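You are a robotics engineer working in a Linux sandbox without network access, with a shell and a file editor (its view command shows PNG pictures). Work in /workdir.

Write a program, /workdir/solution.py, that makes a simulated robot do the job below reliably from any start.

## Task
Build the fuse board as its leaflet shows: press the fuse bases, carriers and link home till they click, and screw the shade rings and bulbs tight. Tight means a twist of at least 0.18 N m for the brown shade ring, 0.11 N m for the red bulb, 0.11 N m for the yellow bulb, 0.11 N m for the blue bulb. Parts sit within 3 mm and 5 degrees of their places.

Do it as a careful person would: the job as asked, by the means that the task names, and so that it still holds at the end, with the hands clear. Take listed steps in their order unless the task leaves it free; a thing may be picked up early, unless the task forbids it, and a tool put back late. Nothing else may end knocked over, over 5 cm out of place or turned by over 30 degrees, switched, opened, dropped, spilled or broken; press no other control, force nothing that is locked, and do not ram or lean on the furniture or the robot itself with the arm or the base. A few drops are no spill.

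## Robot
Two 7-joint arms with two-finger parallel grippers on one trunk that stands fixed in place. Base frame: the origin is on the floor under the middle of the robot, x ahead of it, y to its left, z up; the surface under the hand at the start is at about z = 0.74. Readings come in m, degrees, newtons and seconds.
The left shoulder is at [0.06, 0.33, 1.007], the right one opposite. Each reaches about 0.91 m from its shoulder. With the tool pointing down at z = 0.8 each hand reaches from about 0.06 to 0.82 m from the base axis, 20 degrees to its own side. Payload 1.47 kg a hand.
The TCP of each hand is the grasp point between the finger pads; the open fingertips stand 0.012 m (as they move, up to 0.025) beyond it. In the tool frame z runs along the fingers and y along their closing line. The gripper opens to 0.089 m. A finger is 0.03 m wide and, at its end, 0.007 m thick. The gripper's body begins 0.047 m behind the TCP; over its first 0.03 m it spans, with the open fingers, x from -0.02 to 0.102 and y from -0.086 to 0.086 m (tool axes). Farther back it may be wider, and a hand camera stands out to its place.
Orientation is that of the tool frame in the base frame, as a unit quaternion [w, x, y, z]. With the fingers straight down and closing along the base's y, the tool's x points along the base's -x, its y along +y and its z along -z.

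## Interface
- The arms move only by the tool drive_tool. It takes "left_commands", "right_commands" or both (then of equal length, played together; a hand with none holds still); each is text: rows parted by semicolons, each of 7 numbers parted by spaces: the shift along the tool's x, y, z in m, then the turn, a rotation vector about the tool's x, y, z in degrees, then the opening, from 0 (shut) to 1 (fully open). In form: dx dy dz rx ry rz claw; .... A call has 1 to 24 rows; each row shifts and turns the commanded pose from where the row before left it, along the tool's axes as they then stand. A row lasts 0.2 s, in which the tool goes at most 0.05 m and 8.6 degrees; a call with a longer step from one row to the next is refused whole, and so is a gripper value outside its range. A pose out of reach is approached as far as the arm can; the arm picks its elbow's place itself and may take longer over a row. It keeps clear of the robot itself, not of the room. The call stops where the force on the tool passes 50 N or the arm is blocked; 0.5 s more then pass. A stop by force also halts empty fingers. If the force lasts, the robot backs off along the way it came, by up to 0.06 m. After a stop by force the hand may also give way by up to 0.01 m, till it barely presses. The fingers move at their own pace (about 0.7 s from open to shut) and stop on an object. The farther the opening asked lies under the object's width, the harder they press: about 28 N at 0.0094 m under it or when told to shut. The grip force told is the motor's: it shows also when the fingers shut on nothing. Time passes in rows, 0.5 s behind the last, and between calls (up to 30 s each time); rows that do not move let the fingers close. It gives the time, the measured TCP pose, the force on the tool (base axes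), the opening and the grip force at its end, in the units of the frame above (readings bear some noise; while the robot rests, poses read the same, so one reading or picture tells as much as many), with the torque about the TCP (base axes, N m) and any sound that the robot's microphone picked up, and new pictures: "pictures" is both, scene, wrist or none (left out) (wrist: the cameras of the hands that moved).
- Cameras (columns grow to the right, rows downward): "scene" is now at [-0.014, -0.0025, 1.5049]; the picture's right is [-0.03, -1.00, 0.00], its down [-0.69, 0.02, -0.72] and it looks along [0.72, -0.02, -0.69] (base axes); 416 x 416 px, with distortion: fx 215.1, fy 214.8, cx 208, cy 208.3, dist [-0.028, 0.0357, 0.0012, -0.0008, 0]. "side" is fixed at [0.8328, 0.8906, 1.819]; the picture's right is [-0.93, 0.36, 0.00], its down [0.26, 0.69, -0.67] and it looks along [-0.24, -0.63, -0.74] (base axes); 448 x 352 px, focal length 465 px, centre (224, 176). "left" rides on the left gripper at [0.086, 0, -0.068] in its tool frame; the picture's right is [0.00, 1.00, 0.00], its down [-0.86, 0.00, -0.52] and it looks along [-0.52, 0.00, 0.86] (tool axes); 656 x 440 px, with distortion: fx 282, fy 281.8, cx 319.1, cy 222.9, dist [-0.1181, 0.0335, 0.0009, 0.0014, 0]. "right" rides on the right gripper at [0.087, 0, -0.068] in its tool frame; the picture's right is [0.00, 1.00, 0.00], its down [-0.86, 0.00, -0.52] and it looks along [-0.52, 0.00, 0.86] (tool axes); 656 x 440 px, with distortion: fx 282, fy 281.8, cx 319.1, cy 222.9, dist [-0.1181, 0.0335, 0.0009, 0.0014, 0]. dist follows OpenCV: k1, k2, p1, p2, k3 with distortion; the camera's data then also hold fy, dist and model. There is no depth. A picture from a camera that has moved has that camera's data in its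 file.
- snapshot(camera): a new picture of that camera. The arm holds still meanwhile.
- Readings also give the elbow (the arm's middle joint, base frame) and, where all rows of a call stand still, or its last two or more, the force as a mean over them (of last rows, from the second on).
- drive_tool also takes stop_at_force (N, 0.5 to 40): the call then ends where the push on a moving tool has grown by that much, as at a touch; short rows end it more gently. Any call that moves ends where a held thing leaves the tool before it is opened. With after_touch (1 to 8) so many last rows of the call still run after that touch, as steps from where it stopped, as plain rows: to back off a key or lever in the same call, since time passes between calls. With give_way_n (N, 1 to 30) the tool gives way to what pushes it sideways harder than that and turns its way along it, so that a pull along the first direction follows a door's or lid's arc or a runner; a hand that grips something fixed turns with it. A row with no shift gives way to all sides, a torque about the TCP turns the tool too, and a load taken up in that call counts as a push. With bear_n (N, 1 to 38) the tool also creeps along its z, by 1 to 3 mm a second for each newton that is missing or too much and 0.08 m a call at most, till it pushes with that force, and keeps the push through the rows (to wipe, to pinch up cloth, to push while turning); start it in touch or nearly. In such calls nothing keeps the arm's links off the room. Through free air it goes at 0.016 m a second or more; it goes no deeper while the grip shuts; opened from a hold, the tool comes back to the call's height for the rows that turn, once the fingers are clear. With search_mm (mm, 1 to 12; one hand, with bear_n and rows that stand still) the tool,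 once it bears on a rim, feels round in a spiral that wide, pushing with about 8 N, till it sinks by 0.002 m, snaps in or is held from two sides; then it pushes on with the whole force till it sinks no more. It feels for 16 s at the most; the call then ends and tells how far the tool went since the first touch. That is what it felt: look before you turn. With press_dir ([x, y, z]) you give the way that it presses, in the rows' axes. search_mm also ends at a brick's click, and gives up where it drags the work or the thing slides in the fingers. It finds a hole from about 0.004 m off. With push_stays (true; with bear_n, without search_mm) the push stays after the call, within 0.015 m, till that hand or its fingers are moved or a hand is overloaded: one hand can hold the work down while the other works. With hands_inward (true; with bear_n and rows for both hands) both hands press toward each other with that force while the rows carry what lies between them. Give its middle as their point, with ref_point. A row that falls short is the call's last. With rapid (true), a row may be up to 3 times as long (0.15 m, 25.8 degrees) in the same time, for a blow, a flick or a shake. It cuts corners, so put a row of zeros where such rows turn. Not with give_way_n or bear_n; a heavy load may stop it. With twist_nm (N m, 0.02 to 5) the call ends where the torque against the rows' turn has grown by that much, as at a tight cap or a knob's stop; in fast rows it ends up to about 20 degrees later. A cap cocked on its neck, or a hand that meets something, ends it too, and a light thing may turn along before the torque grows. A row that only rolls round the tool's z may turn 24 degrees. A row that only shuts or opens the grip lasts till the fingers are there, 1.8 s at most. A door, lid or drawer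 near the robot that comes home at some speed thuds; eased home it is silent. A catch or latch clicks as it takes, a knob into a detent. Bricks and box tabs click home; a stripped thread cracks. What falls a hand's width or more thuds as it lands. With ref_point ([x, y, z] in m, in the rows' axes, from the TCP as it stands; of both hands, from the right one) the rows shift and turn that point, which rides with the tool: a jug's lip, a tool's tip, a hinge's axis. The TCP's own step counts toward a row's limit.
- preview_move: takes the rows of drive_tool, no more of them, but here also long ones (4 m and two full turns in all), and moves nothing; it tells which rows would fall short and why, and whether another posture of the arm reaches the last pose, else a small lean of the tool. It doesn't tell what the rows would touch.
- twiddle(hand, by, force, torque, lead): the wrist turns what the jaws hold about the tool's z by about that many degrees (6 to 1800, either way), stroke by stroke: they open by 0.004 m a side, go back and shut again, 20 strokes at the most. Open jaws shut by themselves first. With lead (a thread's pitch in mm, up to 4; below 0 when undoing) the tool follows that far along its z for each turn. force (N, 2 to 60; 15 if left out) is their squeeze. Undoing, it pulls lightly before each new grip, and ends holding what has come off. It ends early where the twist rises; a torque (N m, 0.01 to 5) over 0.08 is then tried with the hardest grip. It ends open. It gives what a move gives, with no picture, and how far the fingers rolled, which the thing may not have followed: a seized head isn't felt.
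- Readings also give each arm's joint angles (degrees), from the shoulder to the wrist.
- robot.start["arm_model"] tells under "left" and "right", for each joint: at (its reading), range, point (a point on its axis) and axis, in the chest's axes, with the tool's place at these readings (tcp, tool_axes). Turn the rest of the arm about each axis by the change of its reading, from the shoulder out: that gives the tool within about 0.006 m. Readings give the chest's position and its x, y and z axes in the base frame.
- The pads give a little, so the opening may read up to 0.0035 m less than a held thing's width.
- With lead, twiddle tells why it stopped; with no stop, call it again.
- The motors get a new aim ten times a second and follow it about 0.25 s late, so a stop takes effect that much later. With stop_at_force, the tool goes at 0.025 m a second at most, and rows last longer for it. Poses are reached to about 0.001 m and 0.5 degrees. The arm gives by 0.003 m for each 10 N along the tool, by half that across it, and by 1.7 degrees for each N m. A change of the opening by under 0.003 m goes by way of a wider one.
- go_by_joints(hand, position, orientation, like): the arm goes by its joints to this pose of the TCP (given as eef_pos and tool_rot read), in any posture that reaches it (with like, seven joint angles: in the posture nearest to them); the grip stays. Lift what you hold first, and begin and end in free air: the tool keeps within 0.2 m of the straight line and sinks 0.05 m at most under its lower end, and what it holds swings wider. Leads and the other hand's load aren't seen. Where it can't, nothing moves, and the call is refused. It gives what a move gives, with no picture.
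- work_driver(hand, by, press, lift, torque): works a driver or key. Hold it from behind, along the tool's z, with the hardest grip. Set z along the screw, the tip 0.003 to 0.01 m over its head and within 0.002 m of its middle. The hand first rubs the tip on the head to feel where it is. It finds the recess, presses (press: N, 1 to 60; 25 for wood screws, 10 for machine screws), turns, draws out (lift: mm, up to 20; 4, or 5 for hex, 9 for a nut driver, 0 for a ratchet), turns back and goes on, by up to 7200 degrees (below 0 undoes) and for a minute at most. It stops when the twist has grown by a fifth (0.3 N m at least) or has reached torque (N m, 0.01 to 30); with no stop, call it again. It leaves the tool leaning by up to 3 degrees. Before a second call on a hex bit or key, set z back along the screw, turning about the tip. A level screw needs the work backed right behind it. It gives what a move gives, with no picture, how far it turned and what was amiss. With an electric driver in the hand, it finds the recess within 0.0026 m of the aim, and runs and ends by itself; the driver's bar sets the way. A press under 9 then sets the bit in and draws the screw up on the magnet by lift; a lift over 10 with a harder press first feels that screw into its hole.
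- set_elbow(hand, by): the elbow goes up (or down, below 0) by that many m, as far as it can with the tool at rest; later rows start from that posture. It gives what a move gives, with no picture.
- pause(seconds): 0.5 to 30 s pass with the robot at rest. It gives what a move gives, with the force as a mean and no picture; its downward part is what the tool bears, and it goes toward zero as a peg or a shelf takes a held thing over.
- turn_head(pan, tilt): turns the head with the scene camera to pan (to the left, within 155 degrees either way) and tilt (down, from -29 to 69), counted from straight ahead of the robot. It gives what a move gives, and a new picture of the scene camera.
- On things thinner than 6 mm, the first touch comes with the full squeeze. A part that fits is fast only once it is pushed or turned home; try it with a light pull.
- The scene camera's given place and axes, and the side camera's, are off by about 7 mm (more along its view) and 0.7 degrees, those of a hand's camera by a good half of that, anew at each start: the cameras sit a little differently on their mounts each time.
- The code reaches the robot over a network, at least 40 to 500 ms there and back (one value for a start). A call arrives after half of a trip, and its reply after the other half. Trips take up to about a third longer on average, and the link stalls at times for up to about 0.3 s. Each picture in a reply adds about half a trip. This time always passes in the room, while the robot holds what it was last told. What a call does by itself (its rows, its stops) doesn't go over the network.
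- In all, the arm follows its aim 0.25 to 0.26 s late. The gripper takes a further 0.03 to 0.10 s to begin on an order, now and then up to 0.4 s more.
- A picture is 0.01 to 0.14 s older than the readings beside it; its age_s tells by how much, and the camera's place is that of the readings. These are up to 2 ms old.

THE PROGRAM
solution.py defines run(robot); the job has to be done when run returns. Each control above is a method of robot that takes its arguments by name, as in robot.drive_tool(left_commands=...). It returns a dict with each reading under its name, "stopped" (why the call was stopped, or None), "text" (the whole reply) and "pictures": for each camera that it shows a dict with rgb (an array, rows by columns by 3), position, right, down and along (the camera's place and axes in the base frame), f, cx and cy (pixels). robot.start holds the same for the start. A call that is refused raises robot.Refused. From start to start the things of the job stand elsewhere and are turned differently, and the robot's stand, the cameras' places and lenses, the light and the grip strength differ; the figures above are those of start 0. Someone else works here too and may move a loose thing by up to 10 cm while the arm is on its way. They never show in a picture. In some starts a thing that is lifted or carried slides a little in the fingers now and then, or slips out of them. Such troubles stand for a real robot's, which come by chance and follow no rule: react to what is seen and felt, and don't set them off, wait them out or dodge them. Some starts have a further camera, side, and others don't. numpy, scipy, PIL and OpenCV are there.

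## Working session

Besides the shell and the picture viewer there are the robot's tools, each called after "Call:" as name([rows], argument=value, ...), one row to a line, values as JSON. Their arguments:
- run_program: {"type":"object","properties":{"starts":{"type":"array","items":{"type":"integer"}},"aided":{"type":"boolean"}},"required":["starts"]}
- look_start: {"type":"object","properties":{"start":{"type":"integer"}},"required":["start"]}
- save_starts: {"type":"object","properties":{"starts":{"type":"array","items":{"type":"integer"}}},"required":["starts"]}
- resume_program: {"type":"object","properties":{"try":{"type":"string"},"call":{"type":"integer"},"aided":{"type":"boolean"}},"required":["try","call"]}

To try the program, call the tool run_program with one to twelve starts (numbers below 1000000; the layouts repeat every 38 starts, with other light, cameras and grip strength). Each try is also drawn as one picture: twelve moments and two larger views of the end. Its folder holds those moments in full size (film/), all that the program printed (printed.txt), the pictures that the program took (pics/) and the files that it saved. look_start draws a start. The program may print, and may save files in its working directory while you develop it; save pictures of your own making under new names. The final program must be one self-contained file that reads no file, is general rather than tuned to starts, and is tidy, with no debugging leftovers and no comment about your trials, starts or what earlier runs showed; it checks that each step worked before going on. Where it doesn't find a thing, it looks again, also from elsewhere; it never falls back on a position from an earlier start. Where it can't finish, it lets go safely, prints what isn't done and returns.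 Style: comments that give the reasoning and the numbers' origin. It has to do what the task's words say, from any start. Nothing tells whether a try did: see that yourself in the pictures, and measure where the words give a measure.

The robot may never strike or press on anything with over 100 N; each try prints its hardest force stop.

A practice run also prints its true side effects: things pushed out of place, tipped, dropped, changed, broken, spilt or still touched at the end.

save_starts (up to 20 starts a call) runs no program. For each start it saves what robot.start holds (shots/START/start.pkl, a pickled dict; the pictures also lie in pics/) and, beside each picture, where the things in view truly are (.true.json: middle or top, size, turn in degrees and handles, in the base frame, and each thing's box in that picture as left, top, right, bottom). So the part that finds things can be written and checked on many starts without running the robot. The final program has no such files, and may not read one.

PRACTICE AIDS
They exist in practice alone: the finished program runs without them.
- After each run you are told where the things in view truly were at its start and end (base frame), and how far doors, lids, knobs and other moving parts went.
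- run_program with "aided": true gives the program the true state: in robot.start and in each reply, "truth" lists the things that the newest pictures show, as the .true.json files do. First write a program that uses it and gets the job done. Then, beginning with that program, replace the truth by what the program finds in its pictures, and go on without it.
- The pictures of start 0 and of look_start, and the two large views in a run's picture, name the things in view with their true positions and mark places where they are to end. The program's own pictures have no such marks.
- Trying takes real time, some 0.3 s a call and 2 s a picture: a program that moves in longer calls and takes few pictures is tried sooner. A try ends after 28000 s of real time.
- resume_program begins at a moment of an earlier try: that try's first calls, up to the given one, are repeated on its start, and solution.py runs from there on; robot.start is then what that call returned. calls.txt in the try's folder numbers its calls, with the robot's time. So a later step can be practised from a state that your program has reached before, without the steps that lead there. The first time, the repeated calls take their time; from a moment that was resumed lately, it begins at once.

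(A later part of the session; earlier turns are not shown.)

Call:
run_program(starts=[266655,690439,863019,798133,274005,245210,878967,264152,496195], aided=false)

```text
start 266655: the program ran to its end; ended at 1586 s after 766 calls; force stops 0; side effects: none; picture: runs/049_start266655/film.png
truly, at the start (base frame, m): cream lamp dome middle [0.433, -0.275, 0.761], turned 60.0 degrees; cream lamp dome middle [0.726, -0.492, 0.752], turned 104.0 degrees; cream lamp dome middle [0.479, -0.454, 0.761], turned 137.0 degrees; large fuse base middle [0.504, 0.267, 0.767], turned 6.0 degrees; large fuse carrier middle [0.423, 0.06, 0.759], turned 152.0 degrees; brown shade ring middle [0.583, -0.521, 0.746], turned 94.0 degrees; red bulb middle [0.736, -0.131, 0.789], turned -42.0 degrees; medium fuse base middle [0.416, -0.048, 0.76], turned 107.0 degrees; medium fuse carrier middle [0.671, 0.287, 0.766], turned -98.0 degrees; brown shade ring middle [0.638, -0.333, 0.758], turned 90.0 degrees; yellow bulb middle [0.713, -0.406, 0.792], turned 90.0 degrees; small fuse base middle [0.424, 0.176, 0.758], turned 146.0 degrees; small fuse carrier middle [0.738, 0.021, 0.766], turned 34.0 degrees; brown shade ring middle [0.651, -0.501, 0.746], turned -1.0 degrees; blue bulb middle [0.552, -0.298, 0.789], turned 155.0 degrees; black neutral link middle [0.723, 0.168, 0.763], turned 0.0 degrees
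truly, at the end (base frame, m): cream lamp dome middle [0.636, 0.06, 0.794], turned -125.0 degrees; cream lamp dome middle [0.637, -0.114, 0.794], turned -173.0 degrees; cream lamp dome middle [0.636, -0.027, 0.794], turned 111.0 degrees; large fuse base middle [0.537, 0.06, 0.797], turned -90.0 degrees; large fuse carrier middle [0.537, 0.06, 0.819], turned 90.0 degrees; brown shade ring middle [0.637, -0.114, 0.812], turned -73.0 degrees; red bulb middle [0.637, 0.06, 0.839], turned 107.0 degrees; medium fuse base middle [0.537, -0.027, 0.795], turned 90.0 degrees; medium fuse carrier middle [0.537, -0.027, 0.815], turned -90.0 degrees; brown shade ring middle [0.637, 0.06, 0.812], turned 99.0 degrees; yellow bulb middle [0.637, -0.027, 0.839], turned 170.0 degrees; small fuse base middle [0.537, -0.114, 0.793], turned 90.0 degrees; small fuse carrier middle [0.538, -0.114, 0.811], turned -90.0 degrees; brown shade ring middle [0.637, -0.027, 0.812], turned 36.0 degrees; blue bulb middle [0.637, -0.114, 0.839], turned -143.0 degrees; black neutral link middle [0.537, -0.173, 0.806], turned 90.0 degrees
large fuse base: clicked
medium fuse base: clicked
small fuse base: clicked
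neutral link: clicked
large fuse carrier: clicked
medium fuse carrier: clicked
small fuse carrier: clicked
lamp dome: seated
lamp dome: seated
lamp dome: seated
shade ring: tight at 0.46 N m
shade ring: tight at 0.47 N m
shade ring: tight at 0.60 N m
red bulb: tight at 0.43 N m
yellow bulb: tight at 0.58 N m
blue bulb: tight at 0.40 N m
The fuse board is built; 7 catches hold.

start 690439: the program ran to its end; ended at 1571 s after 803 calls; force stops 0; side effects: none; picture: runs/049_start690439/film.png
truly, at the start (base frame, m): cream lamp dome middle [0.406, 0.152, 0.752], turned 44.0 degrees; cream lamp dome middle [0.597, -0.235, 0.764], turned 7.0 degrees; cream lamp dome middle [0.406, -0.235, 0.752], turned -84.0 degrees; large fuse base middle [0.513, 0.4, 0.767], turned 165.0 degrees; large fuse carrier middle [0.736, -0.043, 0.771], turned 173.0 degrees; brown shade ring middle [0.583, -0.41, 0.746], turned -92.0 degrees; red bulb middle [0.742, -0.373, 0.777], turned -32.0 degrees; medium fuse base middle [0.589, 0.269, 0.765], turned 99.0 degrees; medium fuse carrier middle [0.667, 0.446, 0.768], turned 90.0 degrees; brown shade ring middle [0.446, -0.406, 0.746], turned 28.0 degrees; yellow bulb middle [0.713, -0.306, 0.792], turned 90.0 degrees; small fuse base middle [0.422, 0.404, 0.758], turned 35.0 degrees; small fuse carrier middle [0.723, 0.298, 0.764], turned -101.0 degrees; brown shade ring middle [0.553, -0.309, 0.758], turned 82.0 degrees; blue bulb middle [0.502, -0.156, 0.789], turned 170.0 degrees; black neutral link middle [0.726, 0.337, 0.772], turned -90.0 degrees
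truly, at the end (base frame, m): cream lamp dome middle [0.639, 0.16, 0.794], turned 9.0 degrees; cream lamp dome middle [0.638, 0.073, 0.794], turned 111.0 degrees; cream lamp dome middle [0.638, -0.015, 0.794], turned -145.0 degrees; large fuse base middle [0.538, 0.16, 0.797], turned 90.0 degrees; large fuse carrier middle [0.539, 0.16, 0.819], turned 90.0 degrees; brown shade ring middle [0.638, 0.073, 0.812], turned 96.0 degrees; red bulb middle [0.638, 0.16, 0.839], turned -35.0 degrees; medium fuse base middle [0.538, 0.073, 0.795], turned 90.0 degrees; medium fuse carrier middle [0.538, 0.073, 0.815], turned 90.0 degrees; brown shade ring middle [0.637, -0.014, 0.812], turned -143.0 degrees; yellow bulb middle [0.638, 0.073, 0.839], turned 112.0 degrees; small fuse base middle [0.537, -0.014, 0.793], turned -90.0 degrees; small fuse carrier middle [0.538, -0.014, 0.811], turned 90.0 degrees; brown shade ring middle [0.638, 0.16, 0.812], turned 107.0 degrees; blue bulb middle [0.637, -0.014, 0.839], turned -109.0 degrees; black neutral link middle [0.537, -0.073, 0.806], turned -90.0 degrees
large fuse base: clicked
medium fuse base: clicked
small fuse base: clicked
neutral link: clicked
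large fuse carrier: clicked
medium fuse carrier: clicked
small fuse carrier: clicked
lamp dome: seated
lamp dome: seated
lamp dome: seated
shade ring: tight at 0.47 N m
shade ring: tight at 0.60 N m
shade ring: tight at 0.53 N m
red bulb: tight at 0.47 N m
yellow bulb: tight at 0.46 N m
blue bulb: tight at 0.77 N m
The fuse board is built; 7 catches hold.

start 863019: the program ran to its end; ended at 1550 s after 813 calls; force stops 0; side effects: none; picture: runs/049_start863019/film.png
truly, at the start (base frame, m): cream lamp dome middle [0.424, -0.161, 0.759], turned 51.0 degrees; cream lamp dome middle [0.649, -0.431, 0.752], turned -78.0 degrees; cream lamp dome middle [0.459, -0.332, 0.764], turned -133.0 degrees; large fuse base middle [0.405, 0.18, 0.761], turned 147.0 degrees; large fuse carrier middle [0.403, 0.055, 0.759], turned -70.0 degrees; brown shade ring middle [0.577, -0.206, 0.758], turned 124.0 degrees; red bulb middle [0.713, -0.28, 0.792], turned 90.0 degrees; medium fuse base middle [0.513, 0.22, 0.765], turned -90.0 degrees; medium fuse carrier middle [0.501, 0.296, 0.771], turned 113.0 degrees; brown shade ring middle [0.529, -0.448, 0.746], turned -145.0 degrees; yellow bulb middle [0.734, -0.082, 0.789], turned 64.0 degrees; small fuse base middle [0.731, 0.36, 0.763], turned -71.0 degrees; small fuse carrier middle [0.718, 0.083, 0.764], turned 124.0 degrees; brown shade ring middle [0.619, -0.292, 0.758], turned 8.0 degrees; blue bulb middle [0.713, -0.204, 0.792], turned 90.0 degrees; black neutral link middle [0.575, 0.372, 0.763], turned -45.0 degrees
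truly, at the end (base frame, m): cream lamp dome middle [0.639, 0.109, 0.794], turned -176.0 degrees; cream lamp dome middle [0.638, -0.063, 0.794], turned -27.0 degrees; cream lamp dome middle [0.639, 0.023, 0.794], turned -156.0 degrees; large fuse base middle [0.539, 0.11, 0.797], turned 89.0 degrees; large fuse carrier middle [0.539, 0.11, 0.819], turned -91.0 degrees; brown shade ring middle [0.639, 0.11, 0.812], turned 73.0 degrees; red bulb middle [0.639, 0.11, 0.839], turned 44.0 degrees; medium fuse base middle [0.538, 0.023, 0.795], turned 90.0 degrees; medium fuse carrier middle [0.539, 0.023, 0.815], turned 90.0 degrees; brown shade ring middle [0.638, -0.064, 0.812], turned 35.0 degrees; yellow bulb middle [0.638, 0.023, 0.839], turned -57.0 degrees; small fuse base middle [0.538, -0.064, 0.793], turned -90.0 degrees; small fuse carrier middle [0.539, -0.064, 0.811], turned 90.0 degrees; brown shade ring middle [0.638, 0.023, 0.812], turned -1.0 degrees; blue bulb middle [0.638, -0.064, 0.839], turned 178.0 degrees; black neutral link middle [0.538, -0.123, 0.806], turned 90.0 degrees
large fuse base: clicked
medium fuse base: clicked
small fuse base: clicked
neutral link: clicked
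large fuse carrier: clicked
medium fuse carrier: clicked
small fuse carrier: clicked
lamp dome: seated
lamp dome: seated
Trying again: the fingers did not get hold of the lamp dome
lamp dome: seated
shade ring: tight at 0.58 N m
shade ring: tight at 0.51 N m
shade ring: tight at 0.48 N m
red bulb: tight at 0.45 N m
yellow bulb: tight at 0.44 N m
blue bulb: tight at 0.46 N m
The fuse board is built; 7 catches hold.

start 798133: the program ran to its end; ended at 1457 s after 752 calls; force stops 0; side effects: none; picture: runs/049_start798133/film.png
truly, at the start (base frame, m): cream lamp dome middle [0.458, -0.054, 0.752], turned -12.0 degrees; cream lamp dome middle [0.464, -0.131, 0.752], turned -7.0 degrees; cream lamp dome middle [0.568, -0.38, 0.752], turned -45.0 degrees; large fuse base middle [0.501, 0.359, 0.767], turned 86.0 degrees; large fuse carrier middle [0.624, 0.288, 0.771], turned -25.0 degrees; brown shade ring middle [0.641, -0.224, 0.758], turned -61.0 degrees; red bulb middle [0.725, -0.229, 0.789], turned 30.0 degrees; medium fuse base middle [0.619, 0.413, 0.765], turned 94.0 degrees; medium fuse carrier middle [0.742, 0.403, 0.771], turned 145.0 degrees; brown shade ring middle [0.49, 0.029, 0.758], turned -1.0 degrees; yellow bulb middle [0.449, -0.298, 0.759], turned 139.0 degrees; small fuse base middle [0.478, 0.263, 0.751], turned -3.0 degrees; small fuse carrier middle [0.798, 0.23, 0.771], turned 5.0 degrees; brown shade ring middle [0.672, -0.414, 0.746], turned 125.0 degrees; blue bulb middle [0.505, -0.235, 0.789], turned 143.0 degrees; black neutral link middle [0.794, 0.129, 0.763], turned -1.0 degrees
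truly, at the end (base frame, m): cream lamp dome middle [0.689, 0.159, 0.794], turned -15.0 degrees; cream lamp dome middle [0.688, 0.073, 0.794], turned -12.0 degrees; cream lamp dome middle [0.69, -0.014, 0.794], turned 63.0 degrees; large fuse base middle [0.588, 0.159, 0.797], turned 90.0 degrees; large fuse carrier middle [0.589, 0.159, 0.819], turned 90.0 degrees; brown shade ring middle [0.689, 0.073, 0.812], turned 46.0 degrees; red bulb middle [0.688, 0.16, 0.839], turned -55.0 degrees; medium fuse base middle [0.589, 0.072, 0.795], turned -90.0 degrees; medium fuse carrier middle [0.589, 0.072, 0.815], turned 90.0 degrees; brown shade ring middle [0.688, 0.16, 0.812], turned -85.0 degrees; yellow bulb middle [0.689, 0.073, 0.839], turned 121.0 degrees; small fuse base middle [0.589, -0.015, 0.793], turned -90.0 degrees; small fuse carrier middle [0.59, -0.015, 0.811], turned -90.0 degrees; brown shade ring middle [0.689, -0.014, 0.812], turned -64.0 degrees; blue bulb middle [0.689, -0.014, 0.839], turned 17.0 degrees; black neutral link middle [0.59, -0.074, 0.806], turned -90.0 degrees
large fuse base: clicked
medium fuse base: clicked
small fuse base: clicked
neutral link: clicked
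large fuse carrier: clicked when pressed again
medium fuse carrier: clicked
small fuse carrier: clicked
lamp dome: seated
lamp dome: seated
lamp dome: seated
shade ring: tight at 0.47 N m
shade ring: tight at 0.48 N m
shade ring: tight at 0.44 N m
red bulb: tight at 0.62 N m
yellow bulb: tight at 0.49 N m
blue bulb: tight at 0.41 N m
The fuse board is built; 7 catches hold.

start 274005: the program ran to its end; ended at 1651 s after 856 calls; force stops 0; side effects: none; picture: runs/049_start274005/film.png
truly, at the start (base frame, m): cream lamp dome middle [0.43, -0.11, 0.76], turned -20.0 degrees; cream lamp dome middle [0.543, -0.229, 0.764], turned 15.0 degrees; cream lamp dome middle [0.401, -0.2, 0.752], turned -42.0 degrees; large fuse base middle [0.515, 0.218, 0.767], turned -64.0 degrees; large fuse carrier middle [0.638, 0.22, 0.773], turned -90.0 degrees; brown shade ring middle [0.508, -0.398, 0.758], turned -98.0 degrees; red bulb middle [0.747, -0.385, 0.789], turned -1.0 degrees; medium fuse base middle [0.421, 0.013, 0.76], turned -141.0 degrees; medium fuse carrier middle [0.405, 0.149, 0.759], turned 80.0 degrees; brown shade ring middle [0.605, -0.314, 0.758], turned -74.0 degrees; yellow bulb middle [0.398, -0.32, 0.777], turned 15.0 degrees; small fuse base middle [0.419, 0.294, 0.753], turned -77.0 degrees; small fuse carrier middle [0.579, 0.337, 0.764], turned -169.0 degrees; brown shade ring middle [0.586, -0.413, 0.753], turned 11.0 degrees; blue bulb middle [0.746, -0.151, 0.789], turned -43.0 degrees; black neutral link middle [0.752, 0.266, 0.769], turned -180.0 degrees
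truly, at the end (base frame, m): cream lamp dome middle [0.639, 0.109, 0.794], turned -133.0 degrees; cream lamp dome middle [0.637, 0.022, 0.794], turned -88.0 degrees; cream lamp dome middle [0.637, -0.065, 0.794], turned -179.0 degrees; large fuse base middle [0.539, 0.11, 0.797], turned -90.0 degrees; large fuse carrier middle [0.539, 0.11, 0.819], turned -90.0 degrees; brown shade ring middle [0.638, 0.022, 0.812], turned 42.0 degrees; red bulb middle [0.639, 0.109, 0.839], turned -106.0 degrees; medium fuse base middle [0.538, 0.023, 0.795], turned 90.0 degrees; medium fuse carrier middle [0.538, 0.023, 0.815], turned 90.0 degrees; brown shade ring middle [0.639, 0.109, 0.812], turned 130.0 degrees; yellow bulb middle [0.638, 0.022, 0.839], turned -163.0 degrees; small fuse base middle [0.537, -0.064, 0.793], turned -91.0 degrees; small fuse carrier middle [0.537, -0.064, 0.811], turned -91.0 degrees; brown shade ring middle [0.637, -0.065, 0.812], turned 156.0 degrees; blue bulb middle [0.637, -0.065, 0.839], turned 164.0 degrees; black neutral link middle [0.537, -0.123, 0.806], turned 89.0 degrees
large fuse base: clicked
medium fuse base: clicked
small fuse base: clicked
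neutral link: clicked
large fuse carrier: clicked
medium fuse carrier: clicked
Trying again: the small fuse carrier has slid too far in the fingers
small fuse carrier: clicked
lamp dome: seated
lamp dome: seated
lamp dome: seated
shade ring: tight at 0.46 N m
shade ring: tight at 0.51 N m
shade ring: tight at 0.44 N m
red bulb: tight at 0.39 N m
yellow bulb: tight at 0.60 N m
blue bulb: tight at 0.39 N m
The fuse board is built; 7 catches hold.

start 245210: the program ran to its end; ended at 1816 s after 836 calls; force stops 0; side effects: none; picture: runs/049_start245210/film.png
truly, at the start (base frame, m): cream lamp dome middle [0.448, -0.204, 0.764], turned 65.0 degrees; cream lamp dome middle [0.731, -0.445, 0.752], turned 114.0 degrees; cream lamp dome middle [0.414, -0.385, 0.758], turned -107.0 degrees; large fuse base middle [0.4, 0.175, 0.755], turned 160.0 degrees; large fuse carrier middle [0.638, 0.22, 0.773], turned -90.0 degrees; brown shade ring middle [0.439, -0.078, 0.757], turned -176.0 degrees; red bulb middle [0.53, -0.257, 0.789], turned 119.0 degrees; medium fuse base middle [0.473, 0.22, 0.765], turned 4.0 degrees; medium fuse carrier middle [0.581, 0.332, 0.766], turned -138.0 degrees; brown shade ring middle [0.602, -0.279, 0.758], turned -88.0 degrees; yellow bulb middle [0.604, -0.199, 0.789], turned 166.0 degrees; small fuse base middle [0.4, 0.292, 0.751], turned 175.0 degrees; small fuse carrier middle [0.474, 0.319, 0.764], turned -171.0 degrees; brown shade ring middle [0.581, -0.409, 0.754], turned 82.0 degrees; blue bulb middle [0.739, -0.117, 0.789], turned -11.0 degrees; black neutral link middle [0.743, 0.326, 0.764], turned 4.0 degrees
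truly, at the end (base frame, m): cream lamp dome middle [0.639, 0.109, 0.794], turned 7.0 degrees; cream lamp dome middle [0.637, -0.065, 0.794], turned 179.0 degrees; cream lamp dome middle [0.637, 0.022, 0.794], turned 60.0 degrees; large fuse base middle [0.538, 0.11, 0.797], turned 90.0 degrees; large fuse carrier middle [0.538, 0.11, 0.819], turned -90.0 degrees; brown shade ring middle [0.638, 0.109, 0.812], turned 77.0 degrees; red bulb middle [0.638, 0.109, 0.839], turned 97.0 degrees; medium fuse base middle [0.538, 0.023, 0.795], turned -90.0 degrees; medium fuse carrier middle [0.538, 0.023, 0.815], turned 90.0 degrees; brown shade ring middle [0.638, 0.022, 0.812], turned -113.0 degrees; yellow bulb middle [0.638, 0.022, 0.839], turned -178.0 degrees; small fuse base middle [0.538, -0.064, 0.793], turned 90.0 degrees; small fuse carrier middle [0.538, -0.064, 0.811], turned -90.0 degrees; brown shade ring middle [0.638, -0.065, 0.812], turned -119.0 degrees; blue bulb middle [0.638, -0.065, 0.839], turned -157.0 degrees; black neutral link middle [0.538, -0.123, 0.806], turned -91.0 degrees
large fuse base: clicked
medium fuse base: clicked
small fuse base: clicked
neutral link: clicked
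large fuse carrier: clicked
medium fuse carrier: clicked
small fuse carrier: clicked
lamp dome: seated
lamp dome: seated
lamp dome: seated
shade ring: tight at 0.66 N m
shade ring: tight at 0.44 N m
shade ring: tight at 0.44 N m
Trying again: the red bulb is not where it was
red bulb: tight at 0.56 N m
yellow bulb: tight at 0.55 N m
blue bulb: tight at 0.57 N m
The fuse board is built; 7 catches hold.

start 878967: the program ran to its end; ended at 1486 s after 739 calls; force stops 0; side effects: none; picture: runs/049_start878967/film.png
truly, at the start (base frame, m): cream lamp dome middle [0.465, -0.002, 0.752], turned 14.0 degrees; cream lamp dome middle [0.456, -0.168, 0.752], turned 129.0 degrees; cream lamp dome middle [0.548, -0.404, 0.764], turned 90.0 degrees; large fuse base middle [0.563, 0.237, 0.767], turned -90.0 degrees; large fuse carrier middle [0.776, 0.138, 0.771], turned 1.0 degrees; brown shade ring middle [0.477, -0.508, 0.746], turned -176.0 degrees; red bulb middle [0.653, -0.403, 0.789], turned -77.0 degrees; medium fuse base middle [0.543, 0.153, 0.765], turned 84.0 degrees; medium fuse carrier middle [0.756, 0.297, 0.771], turned -60.0 degrees; brown shade ring middle [0.354, -0.393, 0.746], turned -71.0 degrees; yellow bulb middle [0.687, -0.305, 0.789], turned -95.0 degrees; small fuse base middle [0.459, 0.15, 0.751], turned -137.0 degrees; small fuse carrier middle [0.644, 0.324, 0.764], turned 96.0 degrees; brown shade ring middle [0.331, -0.233, 0.746], turned 161.0 degrees; blue bulb middle [0.657, -0.495, 0.777], turned 71.0 degrees; black neutral link middle [0.801, 0.028, 0.77], turned -177.0 degrees
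truly, at the end (base frame, m): cream lamp dome middle [0.688, 0.06, 0.794], turned -49.0 degrees; cream lamp dome middle [0.688, -0.027, 0.794], turned -29.0 degrees; cream lamp dome middle [0.687, -0.114, 0.794], turned 32.0 degrees; large fuse base middle [0.588, 0.06, 0.797], turned -90.0 degrees; large fuse carrier middle [0.588, 0.06, 0.819], turned -90.0 degrees; brown shade ring middle [0.688, -0.114, 0.812], turned 6.0 degrees; red bulb middle [0.688, 0.06, 0.839], turned -88.0 degrees; medium fuse base middle [0.588, -0.027, 0.795], turned 90.0 degrees; medium fuse carrier middle [0.588, -0.027, 0.815], turned -90.0 degrees; brown shade ring middle [0.688, -0.027, 0.812], turned 111.0 degrees; yellow bulb middle [0.688, -0.027, 0.839], turned -97.0 degrees; small fuse base middle [0.588, -0.114, 0.793], turned 90.0 degrees; small fuse carrier middle [0.588, -0.114, 0.811], turned 90.0 degrees; brown shade ring middle [0.688, 0.06, 0.812], turned 108.0 degrees; blue bulb middle [0.688, -0.114, 0.839], turned 59.0 degrees; black neutral link middle [0.588, -0.173, 0.806], turned 90.0 degrees
large fuse base: clicked
medium fuse base: clicked
small fuse base: clicked
neutral link: clicked
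large fuse carrier: clicked
medium fuse carrier: clicked
small fuse carrier: clicked
lamp dome: seated
lamp dome: seated
lamp dome: seated
shade ring: tight at 0.59 N m
shade ring: tight at 0.49 N m
shade ring: tight at 0.56 N m
red bulb: tight at 0.58 N m
yellow bulb: tight at 0.36 N m
blue bulb: tight at 0.52 N m
The fuse board is built; 7 catches hold.

start 264152: the program ran to its end; ended at 1840 s after 865 calls; force stops 0; side effects: none; picture: runs/049_start264152/film.png
truly, at the start (base frame, m): cream lamp dome middle [0.55, -0.368, 0.764], turned -82.0 degrees; cream lamp dome middle [0.449, -0.235, 0.764], turned -132.0 degrees; cream lamp dome middle [0.46, -0.354, 0.764], turned -69.0 degrees; large fuse base middle [0.417, 0.306, 0.762], turned -163.0 degrees; large fuse carrier middle [0.638, 0.22, 0.773], turned -90.0 degrees; brown shade ring middle [0.436, -0.462, 0.746], turned 37.0 degrees; red bulb middle [0.713, -0.28, 0.792], turned 90.0 degrees; medium fuse base middle [0.422, 0.024, 0.761], turned 132.0 degrees; medium fuse carrier middle [0.535, 0.268, 0.771], turned 164.0 degrees; brown shade ring middle [0.644, -0.196, 0.758], turned 153.0 degrees; yellow bulb middle [0.622, -0.276, 0.789], turned -168.0 degrees; small fuse base middle [0.513, 0.355, 0.763], turned -90.0 degrees; small fuse carrier middle [0.594, 0.357, 0.764], turned -77.0 degrees; brown shade ring middle [0.654, -0.403, 0.755], turned -103.0 degrees; blue bulb middle [0.735, -0.137, 0.789], turned 24.0 degrees; black neutral link middle [0.719, 0.242, 0.763], turned 25.0 degrees
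truly, at the end (base frame, m): cream lamp dome middle [0.637, 0.024, 0.794], turned -154.0 degrees; cream lamp dome middle [0.636, 0.11, 0.794], turned -159.0 degrees; cream lamp dome middle [0.637, -0.064, 0.794], turned -146.0 degrees; large fuse base middle [0.537, 0.111, 0.797], turned -90.0 degrees; large fuse carrier middle [0.537, 0.111, 0.819], turned -90.0 degrees; brown shade ring middle [0.637, -0.063, 0.812], turned -145.0 degrees; red bulb middle [0.637, 0.111, 0.839], turned 50.0 degrees; medium fuse base middle [0.537, 0.024, 0.795], turned 90.0 degrees; medium fuse carrier middle [0.537, 0.024, 0.815], turned -90.0 degrees; brown shade ring middle [0.637, 0.111, 0.812], turned -36.0 degrees; yellow bulb middle [0.637, 0.024, 0.839], turned -15.0 degrees; small fuse base middle [0.537, -0.063, 0.793], turned 90.0 degrees; small fuse carrier middle [0.537, -0.063, 0.811], turned -90.0 degrees; brown shade ring middle [0.637, 0.024, 0.812], turned -42.0 degrees; blue bulb middle [0.637, -0.063, 0.839], turned -137.0 degrees; black neutral link middle [0.537, -0.122, 0.806], turned 90.0 degrees
large fuse base: clicked
medium fuse base: clicked
Trying again: the small fuse base slipped out of the fingers
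Trying again: the small fuse base slipped out of the fingers
small fuse base: clicked
neutral link: clicked
large fuse carrier: clicked
medium fuse carrier: clicked when pressed again
small fuse carrier: clicked
lamp dome: seated
lamp dome: seated
lamp dome: seated
shade ring: tight at 0.47 N m
Trying again: the shade ring is not where it was
Trying again: the shade ring is not where it was
shade ring: tight at 0.48 N m
shade ring: tight at 0.48 N m
red bulb: tight at 0.56 N m
yellow bulb: tight at 0.79 N m
blue bulb: tight at 0.38 N m
The fuse board is built; 7 catches hold.

start 496195: the program ran to its end; ended at 1590 s after 825 calls; force stops 0; side effects: none; picture: runs/049_start496195/film.png
truly, at the start (base frame, m): cream lamp dome middle [0.434, -0.238, 0.761], turned 39.0 degrees; cream lamp dome middle [0.553, -0.282, 0.764], turned 90.0 degrees; cream lamp dome middle [0.578, -0.381, 0.764], turned 89.0 degrees; large fuse base middle [0.504, 0.231, 0.767], turned 21.0 degrees; large fuse carrier middle [0.419, 0.065, 0.759], turned -13.0 degrees; brown shade ring middle [0.73, -0.091, 0.758], turned -153.0 degrees; red bulb middle [0.636, -0.303, 0.789], turned -87.0 degrees; medium fuse base middle [0.609, 0.34, 0.765], turned -179.0 degrees; medium fuse carrier middle [0.682, 0.363, 0.771], turned -158.0 degrees; brown shade ring middle [0.631, -0.216, 0.758], turned 32.0 degrees; yellow bulb middle [0.716, -0.432, 0.76], turned -147.0 degrees; small fuse base middle [0.472, 0.357, 0.763], turned 74.0 degrees; small fuse carrier middle [0.738, 0.166, 0.764], turned 118.0 degrees; brown shade ring middle [0.499, -0.449, 0.746], turned 113.0 degrees; blue bulb middle [0.419, -0.066, 0.777], turned -130.0 degrees; black neutral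 link middle [0.429, 0.275, 0.752], turned -9.0 degrees
truly, at the end (base frame, m): cream lamp dome middle [0.637, 0.109, 0.794], turned 164.0 degrees; cream lamp dome middle [0.637, 0.022, 0.794], turned -77.0 degrees; cream lamp dome middle [0.637, -0.064, 0.794], turned -15.0 degrees; large fuse base middle [0.538, 0.11, 0.797], turned -90.0 degrees; large fuse carrier middle [0.539, 0.11, 0.819], turned 90.0 degrees; brown shade ring middle [0.638, 0.109, 0.812], turned -90.0 degrees; red bulb middle [0.638, 0.109, 0.839], turned 53.0 degrees; medium fuse base middle [0.538, 0.023, 0.795], turned 90.0 degrees; medium fuse carrier middle [0.538, 0.023, 0.816], turned -90.0 degrees; brown shade ring middle [0.638, 0.022, 0.812], turned 19.0 degrees; yellow bulb middle [0.638, 0.022, 0.839], turned -57.0 degrees; small fuse base middle [0.537, -0.064, 0.793], turned 90.0 degrees; small fuse carrier middle [0.538, -0.064, 0.811], turned -90.0 degrees; brown shade ring middle [0.637, -0.065, 0.812], turned -88.0 degrees; blue bulb middle [0.637, -0.065, 0.839], turned -45.0 degrees; black neutral link middle [0.537, -0.123, 0.806], turned -90.0 degrees
large fuse base: clicked
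Trying again: the medium fuse base is not where it was
medium fuse base: clicked
small fuse base: clicked
neutral link: clicked
large fuse carrier: clicked
medium fuse carrier: clicked
small fuse carrier: clicked
lamp dome: seated
lamp dome: seated
lamp dome: seated
shade ring: tight at 0.43 N m
shade ring: tight at 0.49 N m
shade ring: tight at 0.57 N m
red bulb: tight at 0.51 N m
Trying again: the fingers did not get hold of the yellow bulb
yellow bulb: tight at 0.49 N m
blue bulb: tight at 0.46 N m
The fuse board is built; 7 catches hold.
```

View /workdir/runs/049_start264152/film.png

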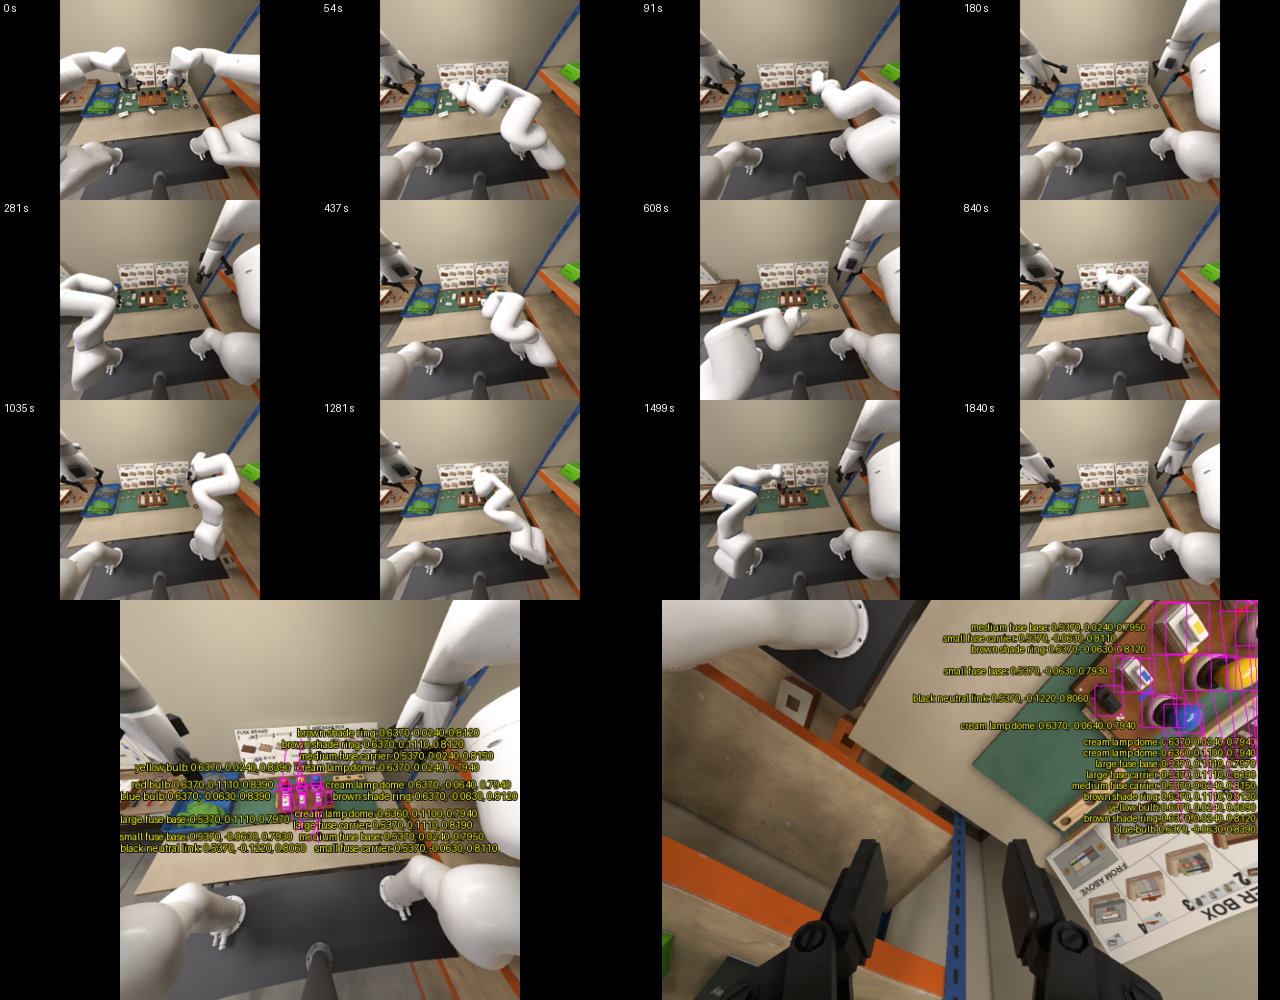

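```bash
cd /workdir && md5sum solution.py tmp/final_C.py runs/048_start21225/solution.py runs/049_start496195/solution.py && sed -n 1,18p solution.py && grep -n -i -E '#.*(trial|run [0-9]|start [0-9]|earlier|debug|todo|tried|test)' solution.py; cat runs/04[89]_*/printed.txt | grep -E 'again|already|Not done|Giving|left out|stays' | sed -E 's/(large|medium|small|red|yellow|blue) //' | sort | uniq -c; cat runs/04[89]_*/printed.txt | grep 'tight at' | awk '{k=($1=="shade")?"ring":"bulb"; v=$5; if(!(k in lo)||v<lo[k])lo[k]=v; if(v>hi[k])hi[k]=v; n[k]++} END{for(k in lo)print k,n[k],lo[k],hi[k]}'; grep -c "7 catches hold" runs/04[89]_*/printed.txt | grep -c ':1'
```

```text
9deb5e2325bc69b0c56904bef8af7bab  solution.py
9deb5e2325bc69b0c56904bef8af7bab  tmp/final_C.py
9deb5e2325bc69b0c56904bef8af7bab  runs/048_start21225/solution.py
9deb5e2325bc69b0c56904bef8af7bab  runs/049_start496195/solution.py
"""Builds the fuse board in the leaflet's order: bases, link and carriers, domes, rings, bulbs.

The hand cameras are calibrated on the board's print, and the parts are found by matching their
shapes to several pictures. Each part is picked with a grip that also suits its place; where there
is none, it is first set down elsewhere, turned or within the other arm's reach.

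Lengths are in mm, angles in degrees, poses are 4x4 matrices in the robot's base frame.
"""
import heapq
import itertools
import re

import cv2
import numpy as np
from scipy import ndimage
from scipy.spatial.transform import Rotation

cv2.setNumThreads(1)
1005:            if way == 'thorough':  # colours tell little on the holders, so half fitted parts are tried outright
1893:        for daring in (0.0, 1.5, 3.0):  # the approach stops at a touch, so a tight spot may be tried
      1 Trying again: the bulb is not where it was
      1 Trying again: the fingers did not get hold of the bulb
      1 Trying again: the fingers did not get hold of the fuse carrier
      1 Trying again: the fingers did not get hold of the lamp dome
      4 Trying again: the fuse base is not where it was
      2 Trying again: the fuse base slipped out of the fingers
      1 Trying again: the fuse carrier has slid too far in the fingers
      1 Trying again: the lamp dome has slid too far in the fingers
      1 Trying again: the lamp dome is not where it was
      2 Trying again: the shade ring is not where it was
      3 fuse carrier: clicked when pressed again
bulb 54 0.36 0.92
ring 54 0.43 0.67
18
```

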